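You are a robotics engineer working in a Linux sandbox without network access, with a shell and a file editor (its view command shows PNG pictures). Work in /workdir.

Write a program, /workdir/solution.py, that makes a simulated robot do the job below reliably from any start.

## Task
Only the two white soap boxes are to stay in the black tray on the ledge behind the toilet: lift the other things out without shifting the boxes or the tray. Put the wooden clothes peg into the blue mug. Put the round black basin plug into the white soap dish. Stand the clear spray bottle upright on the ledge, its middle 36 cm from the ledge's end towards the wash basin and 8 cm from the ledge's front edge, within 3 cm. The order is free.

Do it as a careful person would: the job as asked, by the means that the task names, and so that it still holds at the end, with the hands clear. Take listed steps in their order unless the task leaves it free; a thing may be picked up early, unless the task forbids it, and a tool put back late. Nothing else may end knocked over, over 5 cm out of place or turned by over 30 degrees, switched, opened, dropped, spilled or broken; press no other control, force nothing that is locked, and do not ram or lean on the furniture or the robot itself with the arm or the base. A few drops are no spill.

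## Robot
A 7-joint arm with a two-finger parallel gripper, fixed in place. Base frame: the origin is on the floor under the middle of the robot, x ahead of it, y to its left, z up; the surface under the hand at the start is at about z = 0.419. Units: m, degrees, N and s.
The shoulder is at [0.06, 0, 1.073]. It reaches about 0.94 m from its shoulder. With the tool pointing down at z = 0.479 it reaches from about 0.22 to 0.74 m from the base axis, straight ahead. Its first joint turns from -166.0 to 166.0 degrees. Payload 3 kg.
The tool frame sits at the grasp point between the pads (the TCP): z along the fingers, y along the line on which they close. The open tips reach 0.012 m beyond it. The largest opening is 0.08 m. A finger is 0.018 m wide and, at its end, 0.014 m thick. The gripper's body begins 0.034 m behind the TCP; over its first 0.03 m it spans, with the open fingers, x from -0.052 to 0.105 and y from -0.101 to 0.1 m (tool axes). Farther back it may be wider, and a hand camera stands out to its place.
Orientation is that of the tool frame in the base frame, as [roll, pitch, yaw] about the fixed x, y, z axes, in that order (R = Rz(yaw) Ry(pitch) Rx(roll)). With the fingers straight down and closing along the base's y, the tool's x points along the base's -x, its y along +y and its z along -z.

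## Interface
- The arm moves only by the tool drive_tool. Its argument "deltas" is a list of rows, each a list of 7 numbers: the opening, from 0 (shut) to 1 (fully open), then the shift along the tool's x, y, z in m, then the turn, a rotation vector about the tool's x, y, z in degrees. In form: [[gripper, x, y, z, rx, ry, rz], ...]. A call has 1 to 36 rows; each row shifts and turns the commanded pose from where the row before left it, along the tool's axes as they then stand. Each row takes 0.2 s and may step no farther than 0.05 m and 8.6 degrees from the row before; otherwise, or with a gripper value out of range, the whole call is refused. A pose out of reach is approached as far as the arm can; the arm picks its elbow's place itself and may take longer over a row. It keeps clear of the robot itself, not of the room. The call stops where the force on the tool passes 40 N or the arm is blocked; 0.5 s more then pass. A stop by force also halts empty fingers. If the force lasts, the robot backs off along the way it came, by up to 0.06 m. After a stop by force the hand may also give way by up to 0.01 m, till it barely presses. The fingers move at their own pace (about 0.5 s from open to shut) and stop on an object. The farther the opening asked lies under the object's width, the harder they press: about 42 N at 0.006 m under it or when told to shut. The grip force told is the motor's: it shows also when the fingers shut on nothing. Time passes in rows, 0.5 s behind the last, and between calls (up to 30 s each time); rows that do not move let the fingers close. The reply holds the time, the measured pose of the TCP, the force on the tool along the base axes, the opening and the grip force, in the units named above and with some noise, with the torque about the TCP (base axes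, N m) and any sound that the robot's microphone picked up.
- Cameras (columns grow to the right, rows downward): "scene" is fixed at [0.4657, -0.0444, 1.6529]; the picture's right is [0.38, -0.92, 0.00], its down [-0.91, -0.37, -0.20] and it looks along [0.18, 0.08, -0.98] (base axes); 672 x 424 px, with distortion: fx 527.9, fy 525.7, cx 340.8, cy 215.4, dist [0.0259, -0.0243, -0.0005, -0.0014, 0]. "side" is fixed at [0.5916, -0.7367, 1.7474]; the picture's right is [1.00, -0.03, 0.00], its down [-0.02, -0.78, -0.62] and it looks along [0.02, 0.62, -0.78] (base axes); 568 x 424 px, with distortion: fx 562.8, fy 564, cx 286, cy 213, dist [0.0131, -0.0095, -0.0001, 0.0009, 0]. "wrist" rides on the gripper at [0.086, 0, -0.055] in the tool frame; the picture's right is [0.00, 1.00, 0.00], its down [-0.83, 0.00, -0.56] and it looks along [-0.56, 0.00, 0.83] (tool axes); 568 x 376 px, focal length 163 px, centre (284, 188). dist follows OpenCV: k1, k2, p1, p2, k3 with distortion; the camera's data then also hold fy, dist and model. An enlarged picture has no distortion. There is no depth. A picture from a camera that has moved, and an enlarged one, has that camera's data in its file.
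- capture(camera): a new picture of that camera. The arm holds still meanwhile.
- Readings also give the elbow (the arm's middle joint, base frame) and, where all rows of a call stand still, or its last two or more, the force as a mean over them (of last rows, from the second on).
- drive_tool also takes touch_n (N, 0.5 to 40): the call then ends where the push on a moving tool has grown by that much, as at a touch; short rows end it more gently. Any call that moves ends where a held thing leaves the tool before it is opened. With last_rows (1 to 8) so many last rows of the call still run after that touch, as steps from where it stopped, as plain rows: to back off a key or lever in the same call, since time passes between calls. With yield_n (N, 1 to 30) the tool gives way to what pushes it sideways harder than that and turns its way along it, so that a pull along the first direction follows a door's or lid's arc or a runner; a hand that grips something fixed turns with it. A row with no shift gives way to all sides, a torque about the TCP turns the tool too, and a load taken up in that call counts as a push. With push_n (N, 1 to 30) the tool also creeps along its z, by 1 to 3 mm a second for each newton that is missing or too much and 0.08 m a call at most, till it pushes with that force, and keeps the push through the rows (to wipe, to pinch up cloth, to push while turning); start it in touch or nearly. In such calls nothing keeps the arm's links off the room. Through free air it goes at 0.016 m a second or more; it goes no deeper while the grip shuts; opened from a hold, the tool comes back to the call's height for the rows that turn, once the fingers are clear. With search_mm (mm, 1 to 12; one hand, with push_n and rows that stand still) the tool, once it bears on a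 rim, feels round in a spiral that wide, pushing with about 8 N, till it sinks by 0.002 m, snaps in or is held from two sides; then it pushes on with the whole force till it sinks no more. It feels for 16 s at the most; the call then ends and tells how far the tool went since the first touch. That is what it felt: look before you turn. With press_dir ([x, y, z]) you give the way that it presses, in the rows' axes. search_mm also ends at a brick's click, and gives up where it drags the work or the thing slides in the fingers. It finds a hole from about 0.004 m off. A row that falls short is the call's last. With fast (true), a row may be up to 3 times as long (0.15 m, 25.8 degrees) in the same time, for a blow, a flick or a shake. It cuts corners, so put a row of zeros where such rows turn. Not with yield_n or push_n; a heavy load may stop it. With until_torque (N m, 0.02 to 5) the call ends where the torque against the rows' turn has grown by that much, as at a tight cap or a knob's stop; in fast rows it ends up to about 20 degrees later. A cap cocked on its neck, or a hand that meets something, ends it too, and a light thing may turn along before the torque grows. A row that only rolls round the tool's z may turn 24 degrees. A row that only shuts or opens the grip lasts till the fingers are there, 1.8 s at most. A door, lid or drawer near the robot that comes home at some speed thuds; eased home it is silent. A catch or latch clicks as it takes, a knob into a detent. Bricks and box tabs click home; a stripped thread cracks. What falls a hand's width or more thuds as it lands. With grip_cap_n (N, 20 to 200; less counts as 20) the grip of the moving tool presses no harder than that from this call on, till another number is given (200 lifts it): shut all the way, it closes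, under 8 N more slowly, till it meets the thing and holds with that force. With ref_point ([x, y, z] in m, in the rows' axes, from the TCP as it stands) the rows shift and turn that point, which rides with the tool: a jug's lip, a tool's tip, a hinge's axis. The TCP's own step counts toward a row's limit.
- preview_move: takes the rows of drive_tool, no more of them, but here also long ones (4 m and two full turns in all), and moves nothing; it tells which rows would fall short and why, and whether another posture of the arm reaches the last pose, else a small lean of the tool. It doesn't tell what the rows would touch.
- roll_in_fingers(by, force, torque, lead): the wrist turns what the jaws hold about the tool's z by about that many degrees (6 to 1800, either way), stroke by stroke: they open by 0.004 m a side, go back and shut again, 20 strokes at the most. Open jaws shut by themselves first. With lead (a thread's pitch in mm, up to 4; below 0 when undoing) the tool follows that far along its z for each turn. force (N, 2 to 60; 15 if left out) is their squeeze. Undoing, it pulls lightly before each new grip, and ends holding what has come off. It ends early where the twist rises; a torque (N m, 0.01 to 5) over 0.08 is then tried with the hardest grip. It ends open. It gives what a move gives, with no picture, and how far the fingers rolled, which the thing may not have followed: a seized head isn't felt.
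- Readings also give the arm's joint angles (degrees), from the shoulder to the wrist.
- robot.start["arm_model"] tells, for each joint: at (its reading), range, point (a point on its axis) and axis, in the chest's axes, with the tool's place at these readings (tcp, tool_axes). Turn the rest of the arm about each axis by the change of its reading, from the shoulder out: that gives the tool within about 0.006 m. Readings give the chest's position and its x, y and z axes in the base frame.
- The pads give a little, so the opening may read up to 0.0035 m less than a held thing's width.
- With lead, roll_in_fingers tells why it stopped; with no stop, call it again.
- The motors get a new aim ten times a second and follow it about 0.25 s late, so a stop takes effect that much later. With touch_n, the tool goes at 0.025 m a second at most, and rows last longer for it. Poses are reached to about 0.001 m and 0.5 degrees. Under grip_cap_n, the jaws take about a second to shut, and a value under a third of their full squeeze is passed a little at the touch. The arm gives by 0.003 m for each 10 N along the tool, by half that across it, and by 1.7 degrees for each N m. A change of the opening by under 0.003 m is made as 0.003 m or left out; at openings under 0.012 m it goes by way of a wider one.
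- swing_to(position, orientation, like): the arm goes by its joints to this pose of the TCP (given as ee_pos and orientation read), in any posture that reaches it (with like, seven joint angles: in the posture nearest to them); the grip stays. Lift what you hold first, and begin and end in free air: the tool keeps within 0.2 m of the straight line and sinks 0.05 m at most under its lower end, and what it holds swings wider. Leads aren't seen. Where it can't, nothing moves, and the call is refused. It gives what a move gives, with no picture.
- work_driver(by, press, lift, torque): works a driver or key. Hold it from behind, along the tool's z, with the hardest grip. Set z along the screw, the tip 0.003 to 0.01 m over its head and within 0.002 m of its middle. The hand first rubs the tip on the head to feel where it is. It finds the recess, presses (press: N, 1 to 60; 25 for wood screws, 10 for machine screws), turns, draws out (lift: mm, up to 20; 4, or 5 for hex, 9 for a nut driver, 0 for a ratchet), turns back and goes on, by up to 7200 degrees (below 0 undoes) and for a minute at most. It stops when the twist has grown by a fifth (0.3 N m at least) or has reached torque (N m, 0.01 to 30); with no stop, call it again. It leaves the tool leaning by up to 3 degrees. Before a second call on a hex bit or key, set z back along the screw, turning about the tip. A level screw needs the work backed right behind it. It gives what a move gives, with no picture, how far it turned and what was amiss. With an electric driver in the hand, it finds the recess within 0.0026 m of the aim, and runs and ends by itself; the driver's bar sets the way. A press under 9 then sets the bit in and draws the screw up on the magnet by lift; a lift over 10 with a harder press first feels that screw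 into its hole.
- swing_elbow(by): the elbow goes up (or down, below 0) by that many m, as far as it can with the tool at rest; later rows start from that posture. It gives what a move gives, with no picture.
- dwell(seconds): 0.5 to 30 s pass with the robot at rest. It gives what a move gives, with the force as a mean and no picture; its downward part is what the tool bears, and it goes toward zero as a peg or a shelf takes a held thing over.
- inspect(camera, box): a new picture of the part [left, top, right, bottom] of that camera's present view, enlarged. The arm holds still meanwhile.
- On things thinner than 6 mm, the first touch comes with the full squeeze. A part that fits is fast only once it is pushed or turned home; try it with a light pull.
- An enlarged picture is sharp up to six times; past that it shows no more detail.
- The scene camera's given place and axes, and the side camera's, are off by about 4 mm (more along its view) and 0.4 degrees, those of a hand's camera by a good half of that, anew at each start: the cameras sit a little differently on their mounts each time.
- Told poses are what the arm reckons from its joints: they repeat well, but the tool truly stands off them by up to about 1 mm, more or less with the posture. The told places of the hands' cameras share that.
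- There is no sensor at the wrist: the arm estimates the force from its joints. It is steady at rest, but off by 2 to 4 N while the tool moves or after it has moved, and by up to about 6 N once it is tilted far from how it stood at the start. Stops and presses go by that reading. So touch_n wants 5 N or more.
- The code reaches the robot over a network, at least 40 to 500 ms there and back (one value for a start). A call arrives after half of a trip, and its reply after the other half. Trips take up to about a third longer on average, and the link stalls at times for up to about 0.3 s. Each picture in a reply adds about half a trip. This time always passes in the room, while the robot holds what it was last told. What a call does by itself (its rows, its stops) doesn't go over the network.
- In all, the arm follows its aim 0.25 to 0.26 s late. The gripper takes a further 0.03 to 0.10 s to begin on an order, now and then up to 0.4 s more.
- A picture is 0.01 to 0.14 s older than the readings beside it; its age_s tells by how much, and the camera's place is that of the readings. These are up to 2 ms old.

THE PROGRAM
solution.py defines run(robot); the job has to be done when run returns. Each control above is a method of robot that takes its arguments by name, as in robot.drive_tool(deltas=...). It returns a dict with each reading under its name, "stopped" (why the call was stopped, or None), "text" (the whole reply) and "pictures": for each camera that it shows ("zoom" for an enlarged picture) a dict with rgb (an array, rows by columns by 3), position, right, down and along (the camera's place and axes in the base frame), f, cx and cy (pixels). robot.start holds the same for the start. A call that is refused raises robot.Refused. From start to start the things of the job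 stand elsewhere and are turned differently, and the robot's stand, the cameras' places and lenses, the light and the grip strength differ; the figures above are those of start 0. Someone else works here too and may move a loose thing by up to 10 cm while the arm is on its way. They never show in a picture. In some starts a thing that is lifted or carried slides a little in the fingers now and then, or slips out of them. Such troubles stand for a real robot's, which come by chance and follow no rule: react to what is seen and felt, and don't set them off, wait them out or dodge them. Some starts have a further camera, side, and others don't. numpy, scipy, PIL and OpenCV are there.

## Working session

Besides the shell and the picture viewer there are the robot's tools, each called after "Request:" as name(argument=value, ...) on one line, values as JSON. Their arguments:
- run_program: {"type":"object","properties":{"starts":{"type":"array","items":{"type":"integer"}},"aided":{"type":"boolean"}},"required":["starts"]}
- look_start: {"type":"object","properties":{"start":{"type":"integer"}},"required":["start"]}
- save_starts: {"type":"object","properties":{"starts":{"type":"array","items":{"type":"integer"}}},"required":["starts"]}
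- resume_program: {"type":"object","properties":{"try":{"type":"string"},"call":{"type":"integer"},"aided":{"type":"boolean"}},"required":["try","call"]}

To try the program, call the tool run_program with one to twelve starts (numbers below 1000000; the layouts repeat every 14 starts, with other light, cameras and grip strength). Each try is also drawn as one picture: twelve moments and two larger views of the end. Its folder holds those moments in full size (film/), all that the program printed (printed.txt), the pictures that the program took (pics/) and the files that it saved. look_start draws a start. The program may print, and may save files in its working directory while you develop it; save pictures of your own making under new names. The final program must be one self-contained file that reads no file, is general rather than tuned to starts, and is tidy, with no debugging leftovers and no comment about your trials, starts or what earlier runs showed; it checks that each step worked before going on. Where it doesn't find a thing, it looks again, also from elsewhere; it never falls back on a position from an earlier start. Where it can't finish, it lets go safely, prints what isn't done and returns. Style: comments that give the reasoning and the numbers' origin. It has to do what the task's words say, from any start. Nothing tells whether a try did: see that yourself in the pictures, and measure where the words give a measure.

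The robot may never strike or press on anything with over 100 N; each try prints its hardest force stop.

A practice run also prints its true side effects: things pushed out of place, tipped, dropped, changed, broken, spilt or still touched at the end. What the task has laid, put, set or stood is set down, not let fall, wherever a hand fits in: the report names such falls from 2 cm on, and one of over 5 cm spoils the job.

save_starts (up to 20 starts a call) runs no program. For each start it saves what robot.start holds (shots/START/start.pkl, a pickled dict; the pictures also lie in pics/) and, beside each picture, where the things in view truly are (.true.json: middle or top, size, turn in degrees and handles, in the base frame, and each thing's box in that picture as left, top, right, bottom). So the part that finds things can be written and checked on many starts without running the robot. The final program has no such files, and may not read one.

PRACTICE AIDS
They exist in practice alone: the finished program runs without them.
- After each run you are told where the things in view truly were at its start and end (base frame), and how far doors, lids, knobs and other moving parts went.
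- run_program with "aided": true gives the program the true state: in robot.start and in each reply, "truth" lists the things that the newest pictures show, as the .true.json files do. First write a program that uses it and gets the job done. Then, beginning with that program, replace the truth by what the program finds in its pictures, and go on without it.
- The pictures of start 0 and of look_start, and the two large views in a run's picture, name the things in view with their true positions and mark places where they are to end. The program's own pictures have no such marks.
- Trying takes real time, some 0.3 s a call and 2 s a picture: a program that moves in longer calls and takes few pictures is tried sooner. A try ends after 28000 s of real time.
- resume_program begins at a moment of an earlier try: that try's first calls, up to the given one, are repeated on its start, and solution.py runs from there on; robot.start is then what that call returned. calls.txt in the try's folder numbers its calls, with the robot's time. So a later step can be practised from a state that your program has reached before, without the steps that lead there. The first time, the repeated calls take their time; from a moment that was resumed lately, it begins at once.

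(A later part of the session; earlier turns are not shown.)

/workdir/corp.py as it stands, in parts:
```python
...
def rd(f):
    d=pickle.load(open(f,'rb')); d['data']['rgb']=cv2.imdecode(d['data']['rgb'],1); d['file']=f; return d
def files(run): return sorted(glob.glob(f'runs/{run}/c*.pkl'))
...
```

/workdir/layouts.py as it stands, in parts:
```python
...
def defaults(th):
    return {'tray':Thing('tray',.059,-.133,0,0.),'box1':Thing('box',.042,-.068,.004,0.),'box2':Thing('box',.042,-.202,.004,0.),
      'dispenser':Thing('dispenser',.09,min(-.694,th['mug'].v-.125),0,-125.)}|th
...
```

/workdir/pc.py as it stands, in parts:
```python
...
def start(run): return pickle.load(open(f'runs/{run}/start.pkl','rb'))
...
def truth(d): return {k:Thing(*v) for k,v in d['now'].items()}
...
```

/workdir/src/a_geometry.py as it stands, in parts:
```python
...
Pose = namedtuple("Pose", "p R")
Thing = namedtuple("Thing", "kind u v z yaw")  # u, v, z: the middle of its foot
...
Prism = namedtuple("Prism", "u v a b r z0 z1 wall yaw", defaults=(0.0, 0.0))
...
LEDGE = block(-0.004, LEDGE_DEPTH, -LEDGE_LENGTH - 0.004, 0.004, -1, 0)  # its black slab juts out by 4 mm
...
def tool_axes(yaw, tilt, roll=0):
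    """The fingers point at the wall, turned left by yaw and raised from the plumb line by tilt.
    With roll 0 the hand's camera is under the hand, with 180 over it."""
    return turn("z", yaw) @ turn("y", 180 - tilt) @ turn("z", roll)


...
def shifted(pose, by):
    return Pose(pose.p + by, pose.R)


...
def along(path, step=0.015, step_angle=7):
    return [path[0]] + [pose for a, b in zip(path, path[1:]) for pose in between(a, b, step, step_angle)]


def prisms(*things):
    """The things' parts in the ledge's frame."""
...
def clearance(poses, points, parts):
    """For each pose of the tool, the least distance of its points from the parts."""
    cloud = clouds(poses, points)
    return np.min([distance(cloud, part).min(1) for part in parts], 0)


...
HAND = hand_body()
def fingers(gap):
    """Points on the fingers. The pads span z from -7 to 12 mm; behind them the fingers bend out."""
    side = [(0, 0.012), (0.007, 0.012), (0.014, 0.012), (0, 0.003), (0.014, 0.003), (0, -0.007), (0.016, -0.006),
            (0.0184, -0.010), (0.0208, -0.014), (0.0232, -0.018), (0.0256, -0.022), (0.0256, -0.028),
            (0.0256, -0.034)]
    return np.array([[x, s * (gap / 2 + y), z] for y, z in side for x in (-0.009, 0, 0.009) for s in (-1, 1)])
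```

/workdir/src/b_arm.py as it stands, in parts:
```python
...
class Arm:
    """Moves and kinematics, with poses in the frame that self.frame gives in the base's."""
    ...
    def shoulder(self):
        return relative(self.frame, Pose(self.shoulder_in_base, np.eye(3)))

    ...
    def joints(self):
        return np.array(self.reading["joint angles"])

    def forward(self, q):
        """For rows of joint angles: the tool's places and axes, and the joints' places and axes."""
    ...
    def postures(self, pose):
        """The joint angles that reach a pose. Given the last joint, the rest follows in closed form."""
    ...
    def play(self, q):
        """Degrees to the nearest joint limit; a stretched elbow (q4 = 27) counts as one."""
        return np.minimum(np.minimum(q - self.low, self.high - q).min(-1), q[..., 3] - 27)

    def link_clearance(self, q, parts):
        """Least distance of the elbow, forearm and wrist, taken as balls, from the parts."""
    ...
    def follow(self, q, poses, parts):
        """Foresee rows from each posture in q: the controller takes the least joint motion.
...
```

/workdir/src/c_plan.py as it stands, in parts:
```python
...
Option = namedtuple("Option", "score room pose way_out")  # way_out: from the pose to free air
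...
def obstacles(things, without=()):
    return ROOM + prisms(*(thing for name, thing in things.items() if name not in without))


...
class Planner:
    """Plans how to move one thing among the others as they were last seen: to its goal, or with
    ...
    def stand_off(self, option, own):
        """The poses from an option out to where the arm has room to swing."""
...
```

```bash
cd /workdir && cat src/d_see.py
```

```text
# ------------------------------------------------------------------------------------------------
# Seeing. A thing is found by laying the outlines that it would show over the pictures' edges.
# ------------------------------------------------------------------------------------------------

def solid(*parts):
    """The corners of the convex body round prisms."""
    return np.vstack([at_height(footprint(part), z) for part in parts for z in (part.z0, part.z1)])


def plate(profile, y0, y1):
    """The corners of a convex profile (x, z) that reaches from y0 to y1; all in mm."""
    return np.array([[x, y, z] for x, z in profile for y in (y0, y1)]) / 1000


# A patch of a picture: convex bodies that together show more (sign 1) or less (-1) of a channel
# than what is round them, or just differ from it (0). Its outline is sampled at count points. Each
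# patch may hide those listed after it.
Patch = namedtuple("Patch", "channel sign count bodies")
LIGHT, WARM = 0, 1  # brightness, and red less blue

PEG_PLAN = [(-36, 0), (-36, 4.2), (-30.5, 7), (36, 7), (36, 4.6), (8, 0)]  # a half from above, in mm
PEG_HALVES = [np.array([[x, side * y, z] for x, y in PEG_PLAN for z in (1, 9.5)]) / 1000 for side in (-1, 1)]
SPRAY_HEAD = [
    plate([(-26, 189), (-24, 182), (-11.5, 182), (2, 193), (27, 194), (27, 205), (-14.5, 205)], -7.5, 7.5),
    plate([(27, 194), (38, 195), (38, 202), (27, 203)], -4, 4),  # nozzle
    plate([(18, 193), (18, 176.5), (26, 176.5), (26, 193)], -5, 5),  # trigger
    plate([(18, 176.5), (33, 156), (38, 156), (26, 176.5)], -5, 5),
    solid(cylinder(0.0082, 0.164, 0.192)), solid(cylinder(0.0143, 0.152, 0.167))]  # neck and collar
LOOKS = {
    "tray": [Patch(LIGHT, 0, 90, [solid(Prism(0, 0, 0.102, 0.125, 0.027, 0.013, 0.017))])],
    "box": [Patch(LIGHT, 1, 60, [solid(Prism(0, 0, 0.0457, 0.031, 0.008, 0.007, 0.030),
                                       Prism(0, 0, 0.0435, 0.027, 0.002, 0, 0.0335))])],
    "dish": [Patch(LIGHT, 1, 70, [solid(Prism(0, 0, 0.0625, 0.045, 0.026, 0.020, 0.0235),
                                        Prism(0, 0, 0.051, 0.036, 0.018, 0, 0))])],
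    "peg": [Patch(WARM, 1, 110, PEG_HALVES), Patch(LIGHT, 0, 70, PEG_HALVES)],
    "plug": [Patch(LIGHT, 0, 25, [solid(cylinder(0.0092, 0.022, 0.028))]),
             Patch(LIGHT, 0, 60, [solid(cylinder(0.0332, 0.0058, 0.0058), cylinder(0.024, 0, 0))])],
    "mug": [Patch(WARM, 1, 40, [solid(cylinder(0.0378, 0.0945, 0.0945))]),  # it is white inside
            Patch(WARM, -1, 100, [solid(cylinder(0.0405, 0.0945, 0.0945), cylinder(0.038, 0, 0)),
                                  plate([(37, 85), (58, 85), (73, 71), (73, 53), (58, 25), (37, 18)], -7, 7)])],
    "bottle": [Patch(LIGHT, 1, 140, SPRAY_HEAD),
               Patch(LIGHT, 0, 50, [solid(cylinder(0.021, 0, 0), cylinder(0.0238, 0.006, 0.124), cylinder(0.0105, 0.148, 0.148))])],
    "dispenser": [Patch(LIGHT, 1, 40, [solid(Prism(0, 0, 0.0445, 0.034, 0.029, 0.189, 0.189))]),  # its lid
                  Patch(LIGHT, -1, 40, [solid(Prism(0, 0, 0.055, 0.042, 0.0355, 0.179, 0.186))]),  # the black ring
                  Patch(LIGHT, 0, 40, [solid(Prism(0, 0, 0.052, 0.04, 0.0355, 0, 0.179))])],
}

# The ledge's black slab. Only its short ends tell where it lies along the wall, so the rough search
# also takes in the white toilet.
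SLAB = [Patch(LIGHT, -1, 200, [solid(LEDGE._replace(z0=-0.02))])]
TOILET = [Patch(LIGHT, 1, 150, [solid(Prism(-0.31, -0.475, 0.21, 0.175, 0.124, -0.176, -0.166),
                                      block(-0.2, 0, -0.646, -0.304, -0.176, -0.166))])]

# The black pads on the open fingers, in the tool's axes.
PADS = [Patch(LIGHT, -1, 160, [plate([(-8.5, -4.6), (8.5, -4.6), (8.5, 10.7), (-7.5, 10.7), (-8.5, 9.7)], side * 40.6, side * 50)
                               for side in (-1, 1)])]


def camera_pose(data):
    return Pose(np.array(data["position"]), np.array([data["right"], data["down"], data["along"]]).T)


class Picture:
    """A picture with its camera's pose in the ledge's frame."""

    def __init__(self, data, camera, balance=1):
        self.data, self.camera = data, camera
        rgb = data["rgb"].astype(np.float32)
        self.channels = rgb.mean(2), rgb[..., 0] - np.float32(balance) * rgb[..., 2]
        self.hidden = np.zeros(rgb.shape[:2], np.uint8)
        self.fields = {}

    def project(self, points):
        """Columns and rows at which the points show."""
        seen = (np.float32(points) - np.float32(self.camera.p)) @ np.float32(self.camera.R)
        depth = np.maximum(seen[..., 2], 0.004)
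        x, y = seen[..., 0] / depth, seen[..., 1] / depth
        if self.data.get("dist") is not None:
            k1, k2, p1, p2, k3 = map(float, self.data["dist"])
            r2 = np.minimum(x * x + y * y, 1.5)  # the polynomial means nothing far outside the picture
            gain = 1 + r2 * (k1 + r2 * (k2 + r2 * k3))
            x, y = x * gain + 2 * p1 * x * y + p2 * (r2 + 2 * x * x), y * gain + p1 * (r2 + 2 * y * y) + 2 * p2 * x * y
        f, cx, cy = (float(self.data[key]) for key in ("f", "cx", "cy"))
        return np.stack([f * x + cx, float(self.data.get("fy", f)) * y + cy], -1)

    def hide(self, bodies):
        """Leave out of account what convex bodies cover, with their own edges."""
        for body in bodies:
            ring = cv2.convexHull(self.project(body).round().astype(np.int32))
            cv2.fillConvexPoly(self.hidden, ring, 1)
            cv2.polylines(self.hidden, [ring], True, 1, 5)
        self.fields = {}

    def edges(self, channel, sigma):
        """The gradient after a blur, scaled so that every clear edge has a crest of nearly 1, in sun
        or shade. An edge counts half at 3 grey levels plus 8 % of the brightness: the grain, and the
        pattern of the stone."""
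        if (channel, sigma) not in self.fields:
            light, image = (cv2.GaussianBlur(self.channels[c], (0, 0), sigma) for c in (LIGHT, channel))
            gradient = np.stack(np.gradient(image)[::-1], -1) * np.float32(np.sqrt(2 * np.pi * (sigma ** 2 + 1)))
            crest = cv2.dilate(np.linalg.norm(gradient, axis=2), np.ones((2 * int(1.5 * sigma + 1) + 1,) * 2, np.uint8))
            gradient /= (crest + 3 + 0.08 * light)[..., None]
            gradient[self.hidden > 0] = np.nan
            self.fields[channel, sigma] = gradient
        return self.fields[channel, sigma]

    def outlines(self, patches, pose):
        """For each patch at a pose: points in space along its outline, and its normals in the picture."""
        rings = []
        for patch in patches:
            own = []
            for body in patch.bodies:
                body = carried(pose, body)
                pixels = self.project(body)
                order = cv2.convexHull(pixels, returnPoints=False)[:, 0]
                order = np.r_[order, order[0]]
                steps = np.diff(pixels[order], axis=0)
                lengths = np.linalg.norm(steps, axis=1) + 1e-6
                own.append((body[order], pixels[order[:-1]], lengths, steps[:, ::-1] * [1, -1] / lengths[:, None]))
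            # Sides that run far out of the picture get no more points than the picture is wide.
            ways = [np.r_[0, np.cumsum(np.minimum(lengths, self.hidden.shape[1]))] for _, _, lengths, _ in own]
            spacing = sum(way[-1] for way in ways) / patch.count
            points, normals = [], []
            for (corners, _, _, outward), way in zip(own, ways):
                at = np.arange(spacing / 2, way[-1], spacing)
                points.append(np.stack([np.interp(at, way, column) for column in corners.T], 1))
                normals.append(outward[np.searchsorted(way, at) - 1])
            points, normals = np.vstack(points), np.vstack(normals)
            rings += own
            # An outline shows where the pixel beside it lies in none of the bodies.
            beside = self.project(points) + normals
            shown = np.all([(beside @ outward.T > (pixels * outward).sum(1)).any(1) for _, pixels, _, outward in rings], 0)
            yield patch, points[shown], np.float32(normals[shown])


def match(pictures, patches, pose, places, turns, blur, share=0.4):
    """How well the outlines fit, from about 0 (by chance) to 1, when they are turned from the pose
    by each of the turns and brought to each of the places. blur is in m at the thing."""
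    total, seen = np.zeros(len(places)), np.zeros(len(places))
    middle = carried(pose, patches[0].bodies[0].mean(0))
    for picture in pictures:
        depth = max(0.03, (middle - picture.camera.p) @ picture.camera.R[:, 2])
        sigma = max(0.7, 1.5 ** round(np.log(blur * picture.data["f"] / depth) / np.log(1.5)))
        for patch, points, normals in picture.outlines(patches, pose):
            if not len(points):
                continue
            pixels = picture.project(np.float32(places)[:, None] + np.float32(points - pose.p) @ np.float32(turns).swapaxes(-1, -2))
            field = cv2.remap(picture.edges(patch.channel, sigma), pixels, None, cv2.INTER_LINEAR, borderValue=(np.nan,) * 2)
            across = field[..., 0] * normals[:, 0] + field[..., 1] * normals[:, 1]
            lengthwise = field[..., 0] * normals[:, 1] - field[..., 1] * normals[:, 0]
            # Edges that cross the outline count against it, so that chance comes to nothing.
            fits = np.maximum(-patch.sign * across, 0) - np.abs(lengthwise) / 2 if patch.sign else np.abs(across) - np.abs(lengthwise)
            total += np.nansum(fits, 1)
            seen += np.isfinite(fits).sum(1)
    # A small part of an outline fits easily, so less than that share of one doesn't count in full.
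    return total / np.maximum(seen, share * sum(patch.count for patch in patches))


def fit(pictures, patches, pose, doubts, blur, share=0.4):
    """The best fit near a pose and its score, by the cross-entropy method: draw poses, keep the best
    tenth and draw again like those, while the blur is lessened to a quarter. Each of the doubts is a
    shift and a rotation vector by which the pose may be off."""
    doubts, chance = np.array(doubts), np.random.default_rng(0)
    for blur in np.geomspace(blur, blur / 4, 8):
        draws = chance.standard_normal((120, len(doubts)))
        draws = np.vstack([0 * draws[:1], draws, -draws])
        steps = draws @ doubts
        turns = Rotation.from_rotvec(steps[:, 3:], degrees=True).as_matrix()
        scores = match(pictures, patches, pose, pose.p + steps[:, :3], turns, blur, share)
        best = draws[np.argsort(-scores, kind="stable")[:24]]
        step = best.mean(0) @ doubts
        pose = Pose(pose.p + step[:3], Rotation.from_rotvec(step[3:], degrees=True).as_matrix() @ pose.R)
        doubts = np.linalg.cholesky(0.8 * best.T @ best / len(best) + 0.15 * np.eye(len(doubts))).T @ doubts
    return scores.max(), pose


def level(shift, angle):
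    """The doubts about the pose of something that stands level."""
    return [[shift, 0, 0, 0, 0, 0], [0, shift, 0, 0, 0, 0], [0, 0, 0, 0, 0, angle]]


def grid(us, vs):
    return np.array(list(product(us, vs, [0.0])))


def best_of(fits):
    return max(fits, key=lambda pair: pair[0])


# The yaws to try: as many as look different, in steps that move the outline by 12 mm at most.
YAWS = {"tray": range(-20, 21, 5), "box": range(0, 180, 12), "dish": range(0, 180, 10), "peg": range(0, 360, 15),
        "plug": [0], "mug": range(0, 360, 12), "bottle": range(0, 360, 15), "dispenser": range(0, 180, 15)}
SEEN = 0.25


def nearest(views, point):
    """Of the views, each a wide and an enlarged picture, the one from most nearly over the point."""
    return min(views, key=lambda view: abs(view[0].camera.p[1] - point[1]))


def search(views, kind, things):
    """The best fit of a kind of thing anywhere on the ledge, and its score. The outlines are worked
    out anew for each square of 10 cm."""
    square = grid(*[np.linspace(-0.048, 0.048, 17)] * 2)
    rough = []
    for middle in grid((0.02, 0.12), np.arange(-LEDGE_LENGTH + 0.05, 0, 0.1)):
        places = middle + square
        places[:, 2] = ground(places, things)
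        vacant = (places[:, 2] <= TRAY_FLOOR) | (kind in ("peg", "plug"))
        for yaw in YAWS[kind]:
            R = turn("z", yaw)
            scores = vacant * match(nearest(views, middle)[:1], LOOKS[kind], Pose(middle, R), places, np.eye(3), 0.003)
            rough.append((scores.max(), Pose(places[scores.argmax()], R)))
    rough.sort(key=lambda pair: -pair[0])
    score, pose = best_of(fit(nearest(views, pose.p), LOOKS[kind], pose, level(0.003, 4), 0.003) for _, pose in rough[:8])
    return score, standing(kind, pose)


def shows_peg(picture, mug):
    """Whether wood shows in the mug's opening. The peg may lean in there at any angle."""
    opening = cv2.convexHull(picture.project(carried(pose_of(mug), solid(cylinder(0.033, 0.0945, 0.0945)))))
    within = cv2.fillConvexPoly(np.zeros_like(picture.hidden), opening.astype(np.int32), 1) > 0
    light, warm = (cv2.GaussianBlur(channel, (0, 0), 1)[within] for channel in picture.channels)
    return np.sum(warm > 0.35 * light + 4) / cv2.contourArea(opening)


class Eyes:
    def __init__(self, robot, arm):
        self.robot, self.arm = robot, arm
        self.wide = robot.start["pictures"]["wrist"]
        self.mount = relative(arm.pose, camera_pose(self.wide))
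        self.correction = Pose(np.zeros(3), np.eye(3))  # of the hand camera's told pose
        # Most of the room is grey, which tells the camera's colour cast.
        self.balance = np.median((self.wide["rgb"][..., 0] + 1.0) / (self.wide["rgb"][..., 2] + 1.0))

    def take(self, points=None):
        """A picture from the hand's camera, enlarged to the points if any are given."""
        if points is None:
            data = self.robot.capture(camera="wrist")["pictures"]["wrist"]
        else:
            size = np.array(self.wide["rgb"].shape[1::-1])
            pixels = np.clip(Picture(self.wide, absolute(self.arm.pose, self.mount)).project(points), 0, size)
            low, high = pixels.min(0), pixels.max(0)
            half = size / 2 * np.clip(((high - low) / size).max(), 1 / 6, 1)  # it is sharp up to six times
            middle = np.clip((low + high) / 2, half, size - half)
            box = np.r_[middle - half, middle + half].round().astype(int).tolist()
            data = self.robot.inspect(camera="wrist", box=box)["pictures"]["zoom"]
        return Picture(data, absolute(relative(self.arm.frame, camera_pose(data)), self.correction), self.balance)


def spot_ledge(shots):
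    """The ledge's frame in the base's to within a centimetre or two, and its score. It is sought at
    all headings, wherever the robot would stand before it and could reach it."""
    pictures = [Picture(data, camera_pose(data)) for data in shots]
    stands = grid(np.arange(-0.85, -0.45, 0.015), np.arange(-0.65, 0.15, 0.02))
    rough = []
    for yaw in range(-90, 91, 3):
        R = turn("z", yaw)
        places = LEDGE_HEIGHT * UP - stands @ R.T
        scores = match(pictures, SLAB + TOILET, Pose(places.mean(0), R), places, np.eye(3), 0.012, len(shots))
        rough.append((scores.max(), Pose(places[scores.argmax()], R)))
    rough.sort(key=lambda pair: -pair[0])
    return best_of(fit(pictures, SLAB + TOILET, pose, level(0.015, 2), 0.016, len(shots)) for _, pose in rough[:5])


def around(kind, pose, margin):
    """Points that take in a thing at a pose, with a margin."""
    return (carried(pose, mantle(SHAPES[kind], 0.03))[:, None] + margin * np.vstack([np.eye(3), -np.eye(3)])).reshape(-1, 3)


def in_hand(picture, name, tool, held):
    """Fit a held thing. It may have slid any way, most likely down, and turned a little; the peg may
    also have swung about the line on which the fingers close."""
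    pose = absolute(tool, held)
    doubts = level(0.002, 3) + [[0, 0, 0.004, 0, 0, 0]]
    if name == "peg":
        swing = 8 * tool.R[:, 1]
        doubts = [*0.002 * np.eye(6)[:3], np.r_[0, 0, 0, 3 * pose.R[:, 2]], np.r_[np.cross(np.radians(swing), pose.p - tool.p), swing]]
    score, pose = fit([picture], LOOKS[name], pose, doubts, 0.002)
    return score, relative(tool, pose)
```

```bash
cd /workdir && cat src/e_job.py; cat dev_run.py
```

```text
# ------------------------------------------------------------------------------------------------
# The job
# ------------------------------------------------------------------------------------------------

TOUCH = 7  # N; the force reading is off by up to 4 N while the arm moves
GOOD = 0.003  # clearance with which a plan is taken without looking for another
ROUNDS = 14  # three moves, and setbacks to spare

# Stretches of the ledge (from v to v) that one look from above takes in. Tilted by 34 degrees, the
# hand has its camera looking straight down, and the arm leans away from the wall.
STRETCHES = [(-LEDGE_LENGTH, -0.27), (-0.33, 0.03)]
UNSEEN = block(-0.06, LEDGE_DEPTH, -LEDGE_LENGTH, 0.02, 0, 0.22)  # all that may stand on the ledge


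class Job:
    def __init__(self, robot):
        self.arm = Arm(robot)
        self.eyes = Eyes(robot, self.arm)
        self.things = {}

    def solids(self):
        return (obstacles(self.things) if self.things else ROOM + [UNSEEN]) + [LEDGE]

    def take_view(self, v, u=-0.01, z=0.29):
        """Bring the hand's camera over the ledge."""
        pose = Pose(np.array([u, v, z]), tool_axes(0, 34, 180))
        q = self.arm.postures(pose)
        q = q[self.arm.link_clearance(q, self.solids()) > 0.03]
        if not len(q):
            raise Setback("a viewpoint is out of reach")
        best = np.argmax(np.minimum(self.arm.play(q), 25) - 0.1 * np.abs(q - self.arm.joints).max(1))
        self.arm.swing(q[best], self.solids())

    def survey(self):
        self.arm.set_gap(FULL_GAP)
        pictures = []
        for v0, v1 in STRETCHES:
            self.take_view((v0 + v1) / 2 + 0.02)
            pictures += [self.eyes.take(), self.eyes.take(mantle([block(-0.05, LEDGE_DEPTH, v0, v1, 0, 0.1)], 0.1))]
        self.things = self.eyes.find(pictures, self.things)

    def pending(self):
        """The things that aren't where they belong, in the order that leaves the most room: the
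        plug has to be gone before the bottle can pass behind the boxes."""
        peg, plug, bottle = (pose_of(self.things[name]).p for name in ("peg", "plug", "bottle"))
        done = {"peg": inside(peg, self.things["mug"]) > 0, "plug": inside(plug, self.things["dish"]) > 0.028,
                "bottle": np.linalg.norm(bottle[:2] - BOTTLE_GOAL) < 0.022}
        return [name for name in done if not done[name]]

    def choose(self, pending):
        """The first move with clearance enough; failing that, the one with the most."""
        planners = [Planner(self.arm, self.things, name) for name in pending]
        if "peg" in pending:
            planners.insert(1, Dragger(self.arm, self.things))
        found = []
        for planner in planners:
            plan = planner.plan()
            if plan:
                found.append((planner, plan))
                if plan.room >= GOOD:
                    break
        if not found:
            raise Setback("there is no free way to move anything")
        return max(found, key=lambda pair: pair[1].room)

    def reach(self, planner, plan):
        """Go in to a thing in short steps, with a look after each, since it may be moved at any time.
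        Gives its last seen pose and the way that the hand came."""
        arm, planned = self.arm, self.things[planner.name]
        arm.swing(plan.posture, self.solids())
        arm.set_gap(planner.jaws.open)
        far, near, grasp = plan.approach
        way = [far]
        arm.go(far)
        try:
            for pose in between(far, near, 0.04, 90) + between(near, grasp, 0.014, 90) + [None]:
                seen = self.eyes.track(planner.name, self.things)
                if seen is None or apart(seen, planned) > 0.005:
                    raise Setback(f"the {planner.name} isn't where it was")
                if pose:
                    way.append(shifted(pose, pose_of(seen).p - pose_of(planned).p))
                    stopped = arm.move(way[-1], touch_n=TOUCH)
                    if stopped and np.linalg.norm(arm.pose.p - grasp.p) > 0.003:
                        raise Setback(f"the hand met something on its way to the {planner.name}")
        except Setback:
            arm.go(*way[-2::-1])
            raise
        return seen, way

    def drag(self, planner, plan):
        self.reach(planner, plan)
        self.arm.move(shifted(plan.carry[0], self.arm.pose.p - plan.approach[-1].p), step=0.003, touch_n=2 * TOUCH)
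        self.arm.go(*plan.retreat)

    def transfer(self, planner, plan):
        arm, name, jaws = self.arm, planner.name, planner.jaws
        seen, way = self.reach(planner, plan)
        # The pads give, and the plug's knob sinks into them: the opening reads up to 7 mm less.
        if not -0.008 < arm.set_gap(0) - jaws.width < 0.003:
            arm.set_gap(jaws.open)
            arm.go(*way[::-1])
            raise Setback(f"the fingers missed the {name}")
        held = relative(arm.pose, pose_of(seen))
        held = self.eyes.hold(name, held) or held
        park = False
        for _ in range(8):
            held, trouble = self.carry(name, held, plan)
            if not trouble:
                return
            print(f"Carrying the {name}: {trouble}.")
            if held is None:
                break
            # Pads within 1 cm of the bottle's shoulder call for a new grip.
            park = park or (name == "bottle" and relative(held, Pose(np.zeros(3), np.eye(3))).p[2] > 0.108)
            plan = (None if park else Planner(arm, self.things, name).delivery(held)) \
                or Planner(arm, self.things, name, park=True).delivery(held)
            if plan is None:
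                break
        self.let_go(name, held)
        raise Setback(f"the {name} has to be taken up again")

    def carry(self, name, held, plan):
        """Carry and put down, watching the hold. Gives the hold (None if it is lost) and what went
        wrong, if anything."""
        arm, jaws = self.arm, JAWS[name]
        *route, release = plan.carry
        above = route[-1]
        route = between(arm.pose, route[0], 0.02, 90) + route[1:] + between(above, release, 0.03, 90)[:-1]
        goal = {"peg": "mug", "plug": "dish"}.get(name)
        # The bottle passes low, so a slide has to be seen within a step. The others have more room.
        looks = range(len(route) - 1, -1, -1 if name == "bottle" else -3)
        for i, pose in enumerate(route):
            stopped = arm.move(pose, step=0.008)
            if arm.reading["width"] < jaws.width - 0.009:
                return None, "it slipped out"
            if stopped or i in looks:
                seen = self.eyes.hold(name, held)
                if seen is None:
                    return held, "it can't be seen in the fingers"
                if stopped or drift(name, held, seen) > 0.004:
                    return seen, "it slid in the fingers"
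            if goal and i in looks and np.linalg.norm(pose.p - above.p) < 0.04:
                seen = self.eyes.track(goal, self.things)
                if seen is None or apart(seen, self.things[goal]) > 0.005:
                    return held, f"the {goal} isn't where it was"
        # Down till it stands: 1.5 mm more make about 5 N. The peg hangs free in the mug.
        arm.move(shifted(release, -0.0015 * UP * (name != "peg")), step=0.005, touch_n=TOUCH)
        if arm.pose.p[2] - release.p[2] > 0.006:
            return held, "it met something on the way down"
        arm.set_gap(jaws.loose)
        arm.go(*plan.retreat, step=0.015)
        return held, None

    def let_go(self, name, held):
        """Lower what is still held till it bears, open and back away."""
        arm = self.arm
        if held is not None:
            arm.move(shifted(arm.pose, -carried(absolute(arm.pose, held), mantle(SHAPES[name], 0.01))[:, 2].min() * UP),
                     step=0.005, touch_n=TOUCH)
        arm.set_gap(JAWS[name].loose)
        planner = Planner(arm, self.things, name)
        way_out = -0.055 * arm.pose.R[:, 2] if name == "bottle" else 0.05 * UP
        arm.go(*planner.stand_off(Option(0, AMPLE, arm.pose, way_out), [])[1:], step=0.015)

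    def run(self):
        self.arm.frame = self.eyes.find_ledge()
        self.eyes.tag='pads'; self.eyes.take(carried(self.arm.pose, fingers(0.09)))
        self.take_view(-0.3)
        self.eyes.tag='first'; self.eyes.take()
        self.eyes.tag='pads'; self.eyes.take(carried(self.arm.pose, fingers(0.09)))
        for _ in range(ROUNDS):
            try:
                self.survey()
                pending = self.pending()
                if not pending:
                    return
                planner, plan = self.choose(pending)
                print(type(planner).__name__, planner.name, 'room %.1f' % (plan.room * 1000), eul(plan.approach[-1]), eul(plan.carry[-1]))
                (self.drag if isinstance(planner, Dragger) else self.transfer)(planner, plan)
            except Setback as setback:
                print(f"Setback: {setback}.")


def drift(kind, a, b):
    """How far any part of a thing moves between two of its poses."""
    body = mantle(SHAPES[kind], 0.03)
    return np.linalg.norm(carried(a, body) - carried(b, body), axis=1).max()


def apart(a, b):
    return drift(a.kind, pose_of(a), pose_of(b))


def run(robot):
    Job(robot).run()

Eyes=TruthEyes if MODE=='truth' else Saving
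def run(robot):
    sys.stdout=open('log.txt','w',buffering=1); t=time.time()
    st=dict(robot.start); pickle.dump(st,open('start.pkl','wb'))
    Job(Logged(robot)).run(); print('real time %.0f cpu %.0f'%(time.time()-t,time.process_time()))
```

```bash
cd /workdir && cat dev_truth.py; echo ------; cat pc.py; echo ------; cat corp.py; echo -----; cat t6.py; echo ----; cat t7.py; echo ----; cat layouts.py; echo ----; cat t_plan.py; ls runs
```

```text
import sys,warnings,time
warnings.simplefilter('ignore')
def eul(p):
    a=Rotation.from_matrix(p.R).as_euler('ZYZ',degrees=True); return '(%.0f,%.0f,%.0f)'%(a[0],180-a[1],a[2])
np.set_printoptions(precision=4,suppress=True,linewidth=200)
NAMES={'peg':'clothes peg','plug':'basin plug','bottle':'plain spray bottle'}
class Logged:
    def __init__(s,robot):
        s.r=robot; s.start=robot.start; s.Refused=robot.Refused; s.last={}; s.now={}; s.T=[]; s.frame=None; s.n=0; s.ee=robot.start['ee_pos']; s.grip=0
        s.note('start',robot.start)
    def note(s,name,rep):
        T=rep.get('truth')
        if rep.get('stopped'): print('  [%d %s] stopped:'%(s.n,name),rep['stopped'][:70])
        if 'ee_pos' in rep: s.ee=rep['ee_pos']; s.grip=rep['grip_force']
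        if not T: return
        s.T=T
        if s.frame is None:
            if not any(t['name']=='toilet ledge' for t in T): return
            s.frame=truth_frame(T)
        ee=s.frame.R.T@(np.array(s.ee)-s.frame.p)
        for k,t in truth_things(T,s.frame).items():
            o=s.last.get(k); s.now[k]=t
            if o is None or np.abs(np.subtract(t[1:4],o[1:4])).max()>.0021 or abs(wrap(t.yaw-o.yaw))>3:
                if o is not None and not (k in NAMES and s.grip>5 and np.linalg.norm(ee-t[1:4])<(.16 if k=='bottle' else .08)): print('  [%d %s t=%s] TRUTH %s'%(s.n,name,rep.get('time'),k),np.round(o[1:],3),'->',np.round(t[1:],3),'tcp',ee.round(3))
                s.last[k]=t
    def __getattr__(s,name):
        f=getattr(s.r,name)
        def g(**k):
            s.n+=1; rep=f(**k); s.note(name,rep); return rep
        return g
RealEyes=Eyes
class Saving(RealEyes):
    tag=''; extra=None
    def take(s,points=None):
        p=super().take(points); d=dict(p.data); d['rgb']=cv2.imencode('.png',d['rgb'])[1]
        pickle.dump(dict(data=d,tag=s.tag,extra=s.extra,T=s.robot.T,now={k:tuple(v) for k,v in s.robot.now.items()},frame=tuple(s.arm.frame),tframe=s.robot.frame and tuple(s.robot.frame),reading={k:s.arm.reading[k] for k in('ee_pos','orientation','width','joint angles','time')},gap=s.arm.gap),open('c%03d.pkl'%s.robot.n,'wb'))
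        s.tag=''; s.extra=None
        return p
class TruthEyes(Saving):
    def find_ledge(s): return s.robot.frame
    def find(s,pictures,known):
        s.robot.capture(camera='scene'); return defaults(s.robot.now)
    def track(s,name,things):
        s.tag='track '+name; s.take(around(things[name].kind,pose_of(things[name]),.015)); return s.robot.now[name]
    def hold(s,name,held):
        s.tag='hold '+name; s.extra=tuple(held); tool=s.arm.pose; s.take(around(name,absolute(tool,held),.012))
        t=[t for t in s.robot.T if t['name']==NAMES[name]]
        if not t: return held
        c=relative(tool,relative(s.arm.frame,Pose(np.array(t[0]['centre']),np.eye(3)))).p
        d=c-carried(held,np.array({'peg':[0,-.004,.005],'plug':[0,0,.015],'bottle':[0,0,.082]}[name]))
        return shifted(held,d*[1,0,1]) if np.linalg.norm(d)>.0025 else held
------
# perception test helpers
import glob,pickle,os,time,warnings
exec(''.join(open(f).read() for f in sorted(glob.glob('src/*.py'))))
from corp import rd,files,sheet,lab
np.set_printoptions(precision=2,suppress=True,linewidth=200)
RUNS=[os.path.basename(d) for d in sorted(glob.glob('runs/01[3-9]_*')+glob.glob('runs/0[2-9]?_*')) if os.path.exists(d+'/start.pkl')]
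def start(run): return pickle.load(open(f'runs/{run}/start.pkl','rb'))
def tool_of(d):
    r=d['reading']; return relative(Pose(*d['tframe']),Pose(np.array(r['ee_pos']),Rotation.from_euler('xyz',r['orientation'],degrees=True).as_matrix()))
def bal(run):
    w=start(run)['pictures']['wrist']['rgb']; return np.median((w[...,0]+1.)/(w[...,2]+1.))
ID=Pose(np.zeros(3),np.eye(3))
def pic(d,corr=ID,b=1): return Picture(d['data'],absolute(relative(Pose(*d['tframe']),camera_pose(d['data'])),corr),b)
def calib(run):
    d=[d for d in map(rd,files(run)[:4]) if d['tag']=='pads'][-1]; p=pic(d); t=tool_of(d)
    s,seen=fit([p],PADS,t,[*.003*np.eye(6)[:3],np.r_[0,0,0,.3*p.camera.R[:,2]]],.0016)
    return s,relative(p.camera,absolute(t,relative(seen,p.camera)))
def corpus(want):
    """want(d)->bool; yields run,d,picture"""
    for run in RUNS:
        c=calib(run)[1]; b=bal(run)
        for f in files(run):
            d=pickle.load(open(f,'rb')); d['file']=f
            if want(d): d['data']['rgb']=cv2.imdecode(d['data']['rgb'],1); yield run,d,pic(d,c,b)
def surveys(run):
    c=calib(run)[1]; b=bal(run); ds=[d for d in map(rd,files(run)) if d['tag']=='']
    return [(ds[i+3],[pic(d,c,b) for d in ds[i:i+4]]) for i in range(0,len(ds)-3,4)]
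def truth(d): return {k:Thing(*v) for k,v in d['now'].items()}
def draw(p,items,scale=2,gain=1.):
    im=cv2.resize(np.clip(255*(p.data['rgb']/255.)**(1/gain),0,255).astype(np.uint8),None,fx=scale,fy=scale,interpolation=cv2.INTER_CUBIC)
    for patches,pose in items:
        for k,(patch,pts,n) in enumerate(p.outlines(patches,pose)):
            for x in p.project(pts):
                if np.abs(x).max()<5000: cv2.circle(im,tuple(int(round(v)) for v in (x+.5)*scale-.5),1,[(255,0,0),(0,255,0),(0,200,255)][k],-1)
    return im
def dense(patches,k=3): return [p._replace(count=p.count*k) for p in patches]
from scipy.optimize import minimize
I3=np.eye(3)[None]
def sc(ps,P,pose,blur): return match(ps,P,pose,pose.p[None],I3,blur)[0]
def tune(make,x0,cases,blur,step=.5,rounds=3,free=None):
    """coordinate search; cases = [(pictures,pose)]"""
    x=np.array(x0,float); F=lambda x: np.mean([sc(ps,dense(make(*x),2),pose,blur) for ps,pose in cases]); best=F(x)
    for r in range(rounds):
        for i in (range(len(x)) if free is None else free):
            for sg in (1,-1):
                moved=False
                while True:
                    y=x.copy(); y[i]+=sg*step; f=F(y)
                    if f<=best: break
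                    x,best,moved=y,f,True
                if moved: break
        step/=2
    return x,best
------
import pickle,glob,cv2,numpy as np,sys
def rd(f):
    d=pickle.load(open(f,'rb')); d['data']['rgb']=cv2.imdecode(d['data']['rgb'],1); d['file']=f; return d
def files(run): return sorted(glob.glob(f'runs/{run}/c*.pkl'))
def sheet(ims,n,out,w=None):
    if w: ims=[cv2.resize(i,(w,int(w*i.shape[0]/i.shape[1])),interpolation=cv2.INTER_AREA) for i in ims]
    H=max(i.shape[0] for i in ims); W=max(i.shape[1] for i in ims)
    S=np.zeros((H*((len(ims)+n-1)//n),W*n,3),np.uint8)
    for k,i in enumerate(ims): S[k//n*H:k//n*H+i.shape[0],k%n*W:k%n*W+i.shape[1]]=i
    cv2.imwrite(out,S[...,::-1])
def lab(im,t):
    im=im.copy(); cv2.putText(im,t,(5,22),0,.7,(255,0,255),2); return im
-----
from pc import *
import sys
E={}
ORDER=['tray','mug','dispenser','bottle','dish','box1','box2','plug','peg']
rng=np.random.default_rng(0)
for run in RUNS[int(sys.argv[1])::2]:
    for d,ps in surveys(run):
        T=truth(d); things={}; t0=time.time(); shows=None
        for name in ORDER:
            kind=name.rstrip('12')
            if name=='peg':
                inmug=inside(pose_of(T['peg']).p,T['mug'])>0
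                E.setdefault('shows %d'%inmug,[]).append([shows_peg(ps[1],things['mug']),0,0,0,0])
            s,f=search([ps[:2],ps[2:]],kind,things); things[name]=f
            if kind in('mug','dispenser','bottle'):
                for p in ps: p.hide([carried(pose_of(f),b) for patch in LOOKS[kind] for b in patch.bodies])
            if name=='peg' and inmug: E.setdefault('peg absent',[]).append([s,0,0,0,0]); continue
            cands=[t for t in T.values() if t.kind==kind]
            if not cands: continue
            t=min(cands,key=lambda t:abs(t.v-f.v)); e=[s,1000*(f.z-t.z),1000*(f.u-t.u),1000*(f.v-t.v),wrap(f.yaw-t.yaw,360 if kind in('peg','mug','bottle') else 180)*(kind!='plug')]
            E.setdefault(kind,[]).append(e)
            if max(abs(e[2]),abs(e[3]))>(3.5 if kind!='dispenser' else 9) or abs(e[4])>8: print('BAD',d['file'],name,np.array(e))
        for p in ps: p.hide([carried(pose_of(things[k]),b) for k in('dish',) for patch in LOOKS[k] for b in patch.bodies])
        p0=Pose(np.r_[rng.normal(size=2)*.008,0],turn('z',rng.normal()*.6))
        s,f=fit(ps,SLAB+TOILET,p0,level(.012,1.5),.012); s,f=fit(ps[1::2],SLAB,f,level(.003,.4),.004); f=standing('',f); E.setdefault('ledge',[]).append([s,0,1000*f.u,1000*f.v,f.yaw])
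        E.setdefault('time',[]).append([time.time()-t0,0,0,0,0])
pickle.dump(E,open('v/e%s.pkl'%sys.argv[1],'wb'))
----
from pc import *
import pc,sys
pc.RUNS[:]=RUNS[int(sys.argv[1])::2]
NAMES={'peg':'clothes peg','plug':'basin plug','bottle':'plain spray bottle'}
rng=np.random.default_rng(0); last=None; rows={}
for run,d,p in corpus(lambda d:d['tag'] in ('hold peg',)):
    k=d['tag'][5:]; tool=tool_of(d)
    if last!=(run,k): held=Pose(*d['extra']); held=shifted(held,rng.normal(size=3)*.001); first=True; last=(run,k)
    s,h=in_hand(p,k,tool,held); dr=drift(k,held,h)
    t=[t for t in d['T'] if t['name']==NAMES[k]]; e=np.zeros(3)
    if t:
        c=relative(Pose(*d['tframe']),Pose(np.array(t[0]['centre']),np.eye(3))).p
        e=1000*(carried(absolute(tool,h),np.array({'peg':[0,-.004,.005],'plug':[0,0,.015],'bottle':[0,0,.082]}[k]))-c)
    rows.setdefault((k,run),[]).append([s,1000*dr*(not first),*e,int(d['file'][-7:-4])])
    if first or dr>.004: held=h
    first=False
for (k,run),r in sorted(rows.items()):
    r=np.array(r); print(k,run[-2:],len(r),'score %.2f/%.2f'%(r[:,0].min(),np.median(r[:,0])),'err',np.median(r[:,2:5],0).round(1),np.abs(r[:,2:5]).max(0).round(1),'drift med %.1f'%np.median(r[:,1]),[(int(x[5]),round(float(x[1]))) for x in r if x[1]>4])
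----
import json,glob,pickle
def truth_things(T,frame):
    out={}
    fy=np.degrees(np.arctan2(frame.R[1,0],frame.R[0,0]))
    for t in T:
        n=t['name']
        if 'yaw' not in t or 'centre' not in t: continue
        p=frame.R.T@(np.array(t['centre'])-frame.p); yaw=wrap(t['yaw']-fy); z=t['foot_top_z'][0]-.589
        d=turn('z',yaw)
        if n=='clothes peg': q=p+d@[0,.004,0]; out['peg']=Thing('peg',q[0],q[1],z,yaw)
        if n=='mug': q=p-d@[.0185,0,0]; out['mug']=Thing('mug',q[0],q[1],z,yaw)
        if n=='plain spray bottle': out['bottle']=Thing('bottle',p[0],p[1],z,wrap(yaw+180))
        if n=='basin plug': out['plug']=Thing('plug',p[0],p[1],z,0.)
        if n=='soap dish': out['dish']=Thing('dish',p[0],p[1],z,yaw)
        if n=='tray': out['tray']=Thing('tray',p[0],p[1],z,wrap(yaw+90))
        if n=='dispenser lid': out['dispenser']=Thing('dispenser',p[0],p[1],0,yaw)
        if n=='soap box': out['box1' if p[1]>-.135 else 'box2']=Thing('box',p[0],p[1],z,yaw)
    return out
def truth_frame(T):
    t=[t for t in T if t['name']=='toilet ledge'][0]; R=turn('z',t['yaw']+90.)
    return Pose(np.array(t['top'])-R@[.08,-.46,0],R)
def defaults(th):
    return {'tray':Thing('tray',.059,-.133,0,0.),'box1':Thing('box',.042,-.068,.004,0.),'box2':Thing('box',.042,-.202,.004,0.),
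      'dispenser':Thing('dispenser',.09,min(-.694,th['mug'].v-.125),0,-125.)}|th
def load(s):
    T=[t for f in glob.glob(f'shots/{s}/pics/*.true.json') for t in json.load(open(f))['things']]
    fr=truth_frame(T); return pickle.load(open(f'shots/{s}/start.pkl','rb')),fr,defaults(truth_things(T,fr))
----
import sys,time,types,warnings
warnings.simplefilter('ignore')
exec(''.join(open(f).read() for f in ['src/a_geometry.py','src/b_arm.py','src/c_plan.py','layouts.py']))
np.set_printoptions(precision=3,suppress=True,linewidth=200)
def eul(p):
    a=Rotation.from_matrix(p.R).as_euler('ZYZ',degrees=True); return '(%.0f,%.0f,%.0f)'%(a[0],180-a[1],a[2])
def show(tag,arm,th,name,park=False):
    t=time.time(); P=Planner(arm,th,name,park); pl=P.plan()
    if pl is None: print('  ',tag,'NONE %.1fs'%(time.time()-t)); return
    play=arm.follow(pl.posture[None],along(pl.approach+pl.carry+pl.retreat),P.others)[1][0]
    c=np.array([p.p for p in pl.carry[:-1]])
    print('  ',tag,'room %.1f/%.1f play %.0f'%(pl.room*1000,1000*P.room(along(pl.carry[:-1]),P.jaws.width).min(),play),'g',eul(pl.approach[-1]),pl.approach[-1].p[[0,2]],'lane %.3f'%c[len(c)//2,0],'z',c[[0,len(c)//2,-1],2],'n',len(c),'rel',eul(pl.carry[-1]),pl.carry[-1].p,'%.1fs'%(time.time()-t))
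    return pl
for s in map(int,sys.argv[1:]):
    st,fr,th=load(s); arm=Arm(types.SimpleNamespace(start=st)); arm.frame=fr
    print(s)
    show('peg',arm,th,'peg')
    show('peg moved',arm,th|{'peg':Thing('peg',.0096,-.115,.004,-8.)},'peg'); del th['peg']
    show('plug',arm,th,'plug'); th['plug']=Thing('plug',th['dish'].u,th['dish'].v,.009,0.)
    show('bottle',arm,th,'bottle')
002_start2
003_start2
004_start2
005_start14
006_start0
007_start0
008_start0
009_start1
009_start3
009_start7
010_start11
010_start12
010_start2
010_start4
010_start5
010_start6
010_start8
010_start9
011_start1
011_start2
012_start0
012_start12
012_start2
012_start3
013_start29
013_start32
013_start33
013_start34
013_start35
013_start36
013_start37
013_start38
013_start39
013_start41
```

```bash
cd /workdir && cat runs/013_start41/log.txt | cut -c1-220 | head -150; ls runs/013_start41 | head -30
```

```text
Dragger peg room 10.9 (0,20,180) (0,20,180)
  [30 drive_tool] stopped: stopped in row 1: the force on the tool changed by as much as was aske
Planner peg room 3.4 (0,30,180) (-10,45,-0)
  [127 drive_tool t=164.6] TRUTH peg [  0.083  -0.549   0.039 170.   ] -> [   0.097   -0.543    0.007 -148.   ] tcp [ 0.077 -0.547  0.102]
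Planner plug room 7.2 (20,20,0) (-30,20,0)
  [201 drive_tool] stopped: stopped in row 5: the force on the tool changed by as much as was aske
Planner bottle room 8.6 (-25,80,180) (-15,80,180)
Setback: no free way to the next posture.
Setback: no free way to the next posture.
Setback: no free way to the next posture.
Setback: no free way to the next posture.
Setback: no free way to the next posture.
Setback: no free way to the next posture.
Setback: no free way to the next posture.
Setback: no free way to the next posture.
Setback: no free way to the next posture.
Setback: no free way to the next posture.
real time 648 cpu 20
c001.pkl
c004.pkl
c005.pkl
c009.pkl
c010.pkl
c013.pkl
c014.pkl
c019.pkl
c021.pkl
c023.pkl
c025.pkl
c027.pkl
c029.pkl
c031.pkl
c038.pkl
c039.pkl
c042.pkl
c043.pkl
c053.pkl
c055.pkl
c057.pkl
c059.pkl
c061.pkl
c063.pkl
c065.pkl
c067.pkl
c071.pkl
c075.pkl
c079.pkl
c083.pkl
```

```bash
cd /workdir && sed -i 's/    "peg": \[Patch(WARM, 1, 110, PEG_HALVES), Patch(LIGHT, 0, 70, PEG_HALVES)\],/    "peg": [Patch(WARM, 1, 110, PEG_HALVES)],/' src/d_see.py && grep -n '"peg": \[Patch' src/d_see.py; ls runs/013_start41 | grep -v '^c[0-9]'; tail -30 runs/013_start41/calls.txt | cut -c1-250; sed -n 25,36p runs/013_start41/calls.txt | cut -c1-400
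```

```text
37:    "peg": [Patch(WARM, 1, 110, PEG_HALVES)],
calls.txt
film
film.png
log.txt
pics
printed.txt
solution.py
start.pkl
277 341.5 s drive_tool
278 341.8 s inspect
279 343.6 s drive_tool
280 343.9 s inspect
281 345.4 s drive_tool
282 345.7 s inspect
283 347.3 s drive_tool
284 347.7 s inspect
285 349.1 s drive_tool
286 349.5 s inspect
287 350.9 s drive_tool
288 351.3 s inspect
289 352.7 s drive_tool
290 353.0 s inspect
291 354.6 s drive_tool
292 355.0 s inspect
293 356.7 s drive_tool
294 358.4 s drive_tool
295 360.1 s drive_tool
296 361.5 s drive_tool
297 363.2 s drive_tool
298 364.7 s drive_tool
299 366.2 s drive_tool
300 367.8 s drive_tool
301 369.3 s drive_tool
302 370.9 s drive_tool
303 372.5 s drive_tool
304 374.1 s drive_tool
305 375.7 s drive_tool
306 377.3 s drive_tool
25 34.5 s inspect
26 36.0 s drive_tool
27 36.4 s inspect
28 38.0 s drive_tool
29 38.3 s inspect
30 40.1 s drive_tool
31 40.5 s inspect
32 42.8 s drive_tool
33 44.1 s drive_tool
34 45.4 s drive_tool
35 47.4 s drive_tool
36 49.0 s swing_to
```

```bash
cd /workdir && cat > t8.py <<'EOF'
from pc import *
import types
run='013_start41'
d=rd(files(run)[-1]); st=start(run)
arm=Arm(types.SimpleNamespace(start=st)); arm.frame=Pose(*d['tframe']); arm.reading=d['reading']
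exec(open('layouts.py').read())
th=defaults(truth(d)); th['bottle']=Thing('bottle',.08,-.36,0,70.)
print(arm.joints, arm.pose.p, arm.shoulder.p)
P=Planner(arm,th,'bottle')
rel=shifted(arm.pose,[0,0,-.01])
way=P.stand_off(Option(0,.0086,rel,-.055*rel.R[:,2]),prisms(th['bottle']))
q,pl=arm.follow(arm.joints[None],along([arm.pose]+way),P.others); print(q,pl,way[-1].p)
parts=obstacles(th)+[LEDGE]
pose=Pose(np.array([-.01,-.515,.29]),tool_axes(0,34,180)); G=arm.postures(pose); G=G[arm.link_clearance(G,parts)>.03]
best=np.argmax(np.minimum(arm.play(G),25)-.1*np.abs(G-q).max(1)); print(G[best]); print(G[::8].round())
stand = Prism(*arm.shoulder.p[:2], 0.26, 0.26, 0.26, -1, 0.17)
L=np.linspace(q[0],G[best],15)
poses=[Pose(*pair) for pair in zip(*arm.forward(L)[:2])]
pts=np.vstack([HAND[::5], fingers(.08)[::3]])
print(clearance(poses,pts,parts)*1000,clearance(poses,pts,[stand])*1000,arm.link_clearance(L,parts)*1000,sep='\n'); print(np.array([p.p for p in poses])*100)
pickle.dump((q[0],th,arm.frame[:]),open('v/sw41.pkl','wb')) if 0 else 0
EOF
python3 t8.py
```

```text
[  77.5   89.5  -50.7  105.3 -158.6   61.6   52.4] [ 0.08 -0.36  0.1 ] [-0.54 -0.09  0.48]
[[  85.99   85.29  -49.74  124.66 -157.54   71.22   56.18]] [5.44] [-0.01 -0.35  0.13]
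[ -9.61  31.79  17.52 112.08  49.51  16.85  93.  ]
[[ -47.   49.   51.  114.  -34.   12. -207.]
 [ -55.   60.   61.  111.  -60.   21. -191.]
 [   9.   31.   -2.  110.   64.   24.   85.]
 [ -20.   34.   28.  114.   37.   13.  101.]
 [ -31.   38.   38.  116.   15.   10.  117.]
 [  68.   93.  -89.  112.  127.   89.   91.]]
[ 58.32  61.88 102.62 133.47 129.27 111.46  77.04  59.56  35.92  43.85  30.86  39.56  40.43  46.75  41.35]
[ 42.21  32.04   8.6   16.24  50.82  84.19  58.64  64.64 100.29 138.03 162.08 204.29 251.58 300.36 352.37]
[131.66 160.33 155.3  151.38 148.67 148.1  151.36 160.4  158.49 147.51 144.35 144.11 125.36  94.1   99.17]
[[ -0.54 -34.57  12.67]
 [ -4.45 -39.24  12.22]
 [ -9.27 -42.56  11.06]
 [-14.26 -44.14   9.28]
 [-18.57 -43.91   7.12]
 [-21.47 -42.18   4.96]
 [-22.44 -39.55   3.23]
 [-21.36 -36.82   2.35]
 [-18.48 -34.76   2.66]
 [-14.36 -34.01   4.34]
 [ -9.8  -34.92   7.42]
 [ -5.6  -37.52  11.74]
 [ -2.48 -41.51  17.03]
 [ -0.89 -46.38  22.92]
 [ -1.   -51.5   29.  ]]
```

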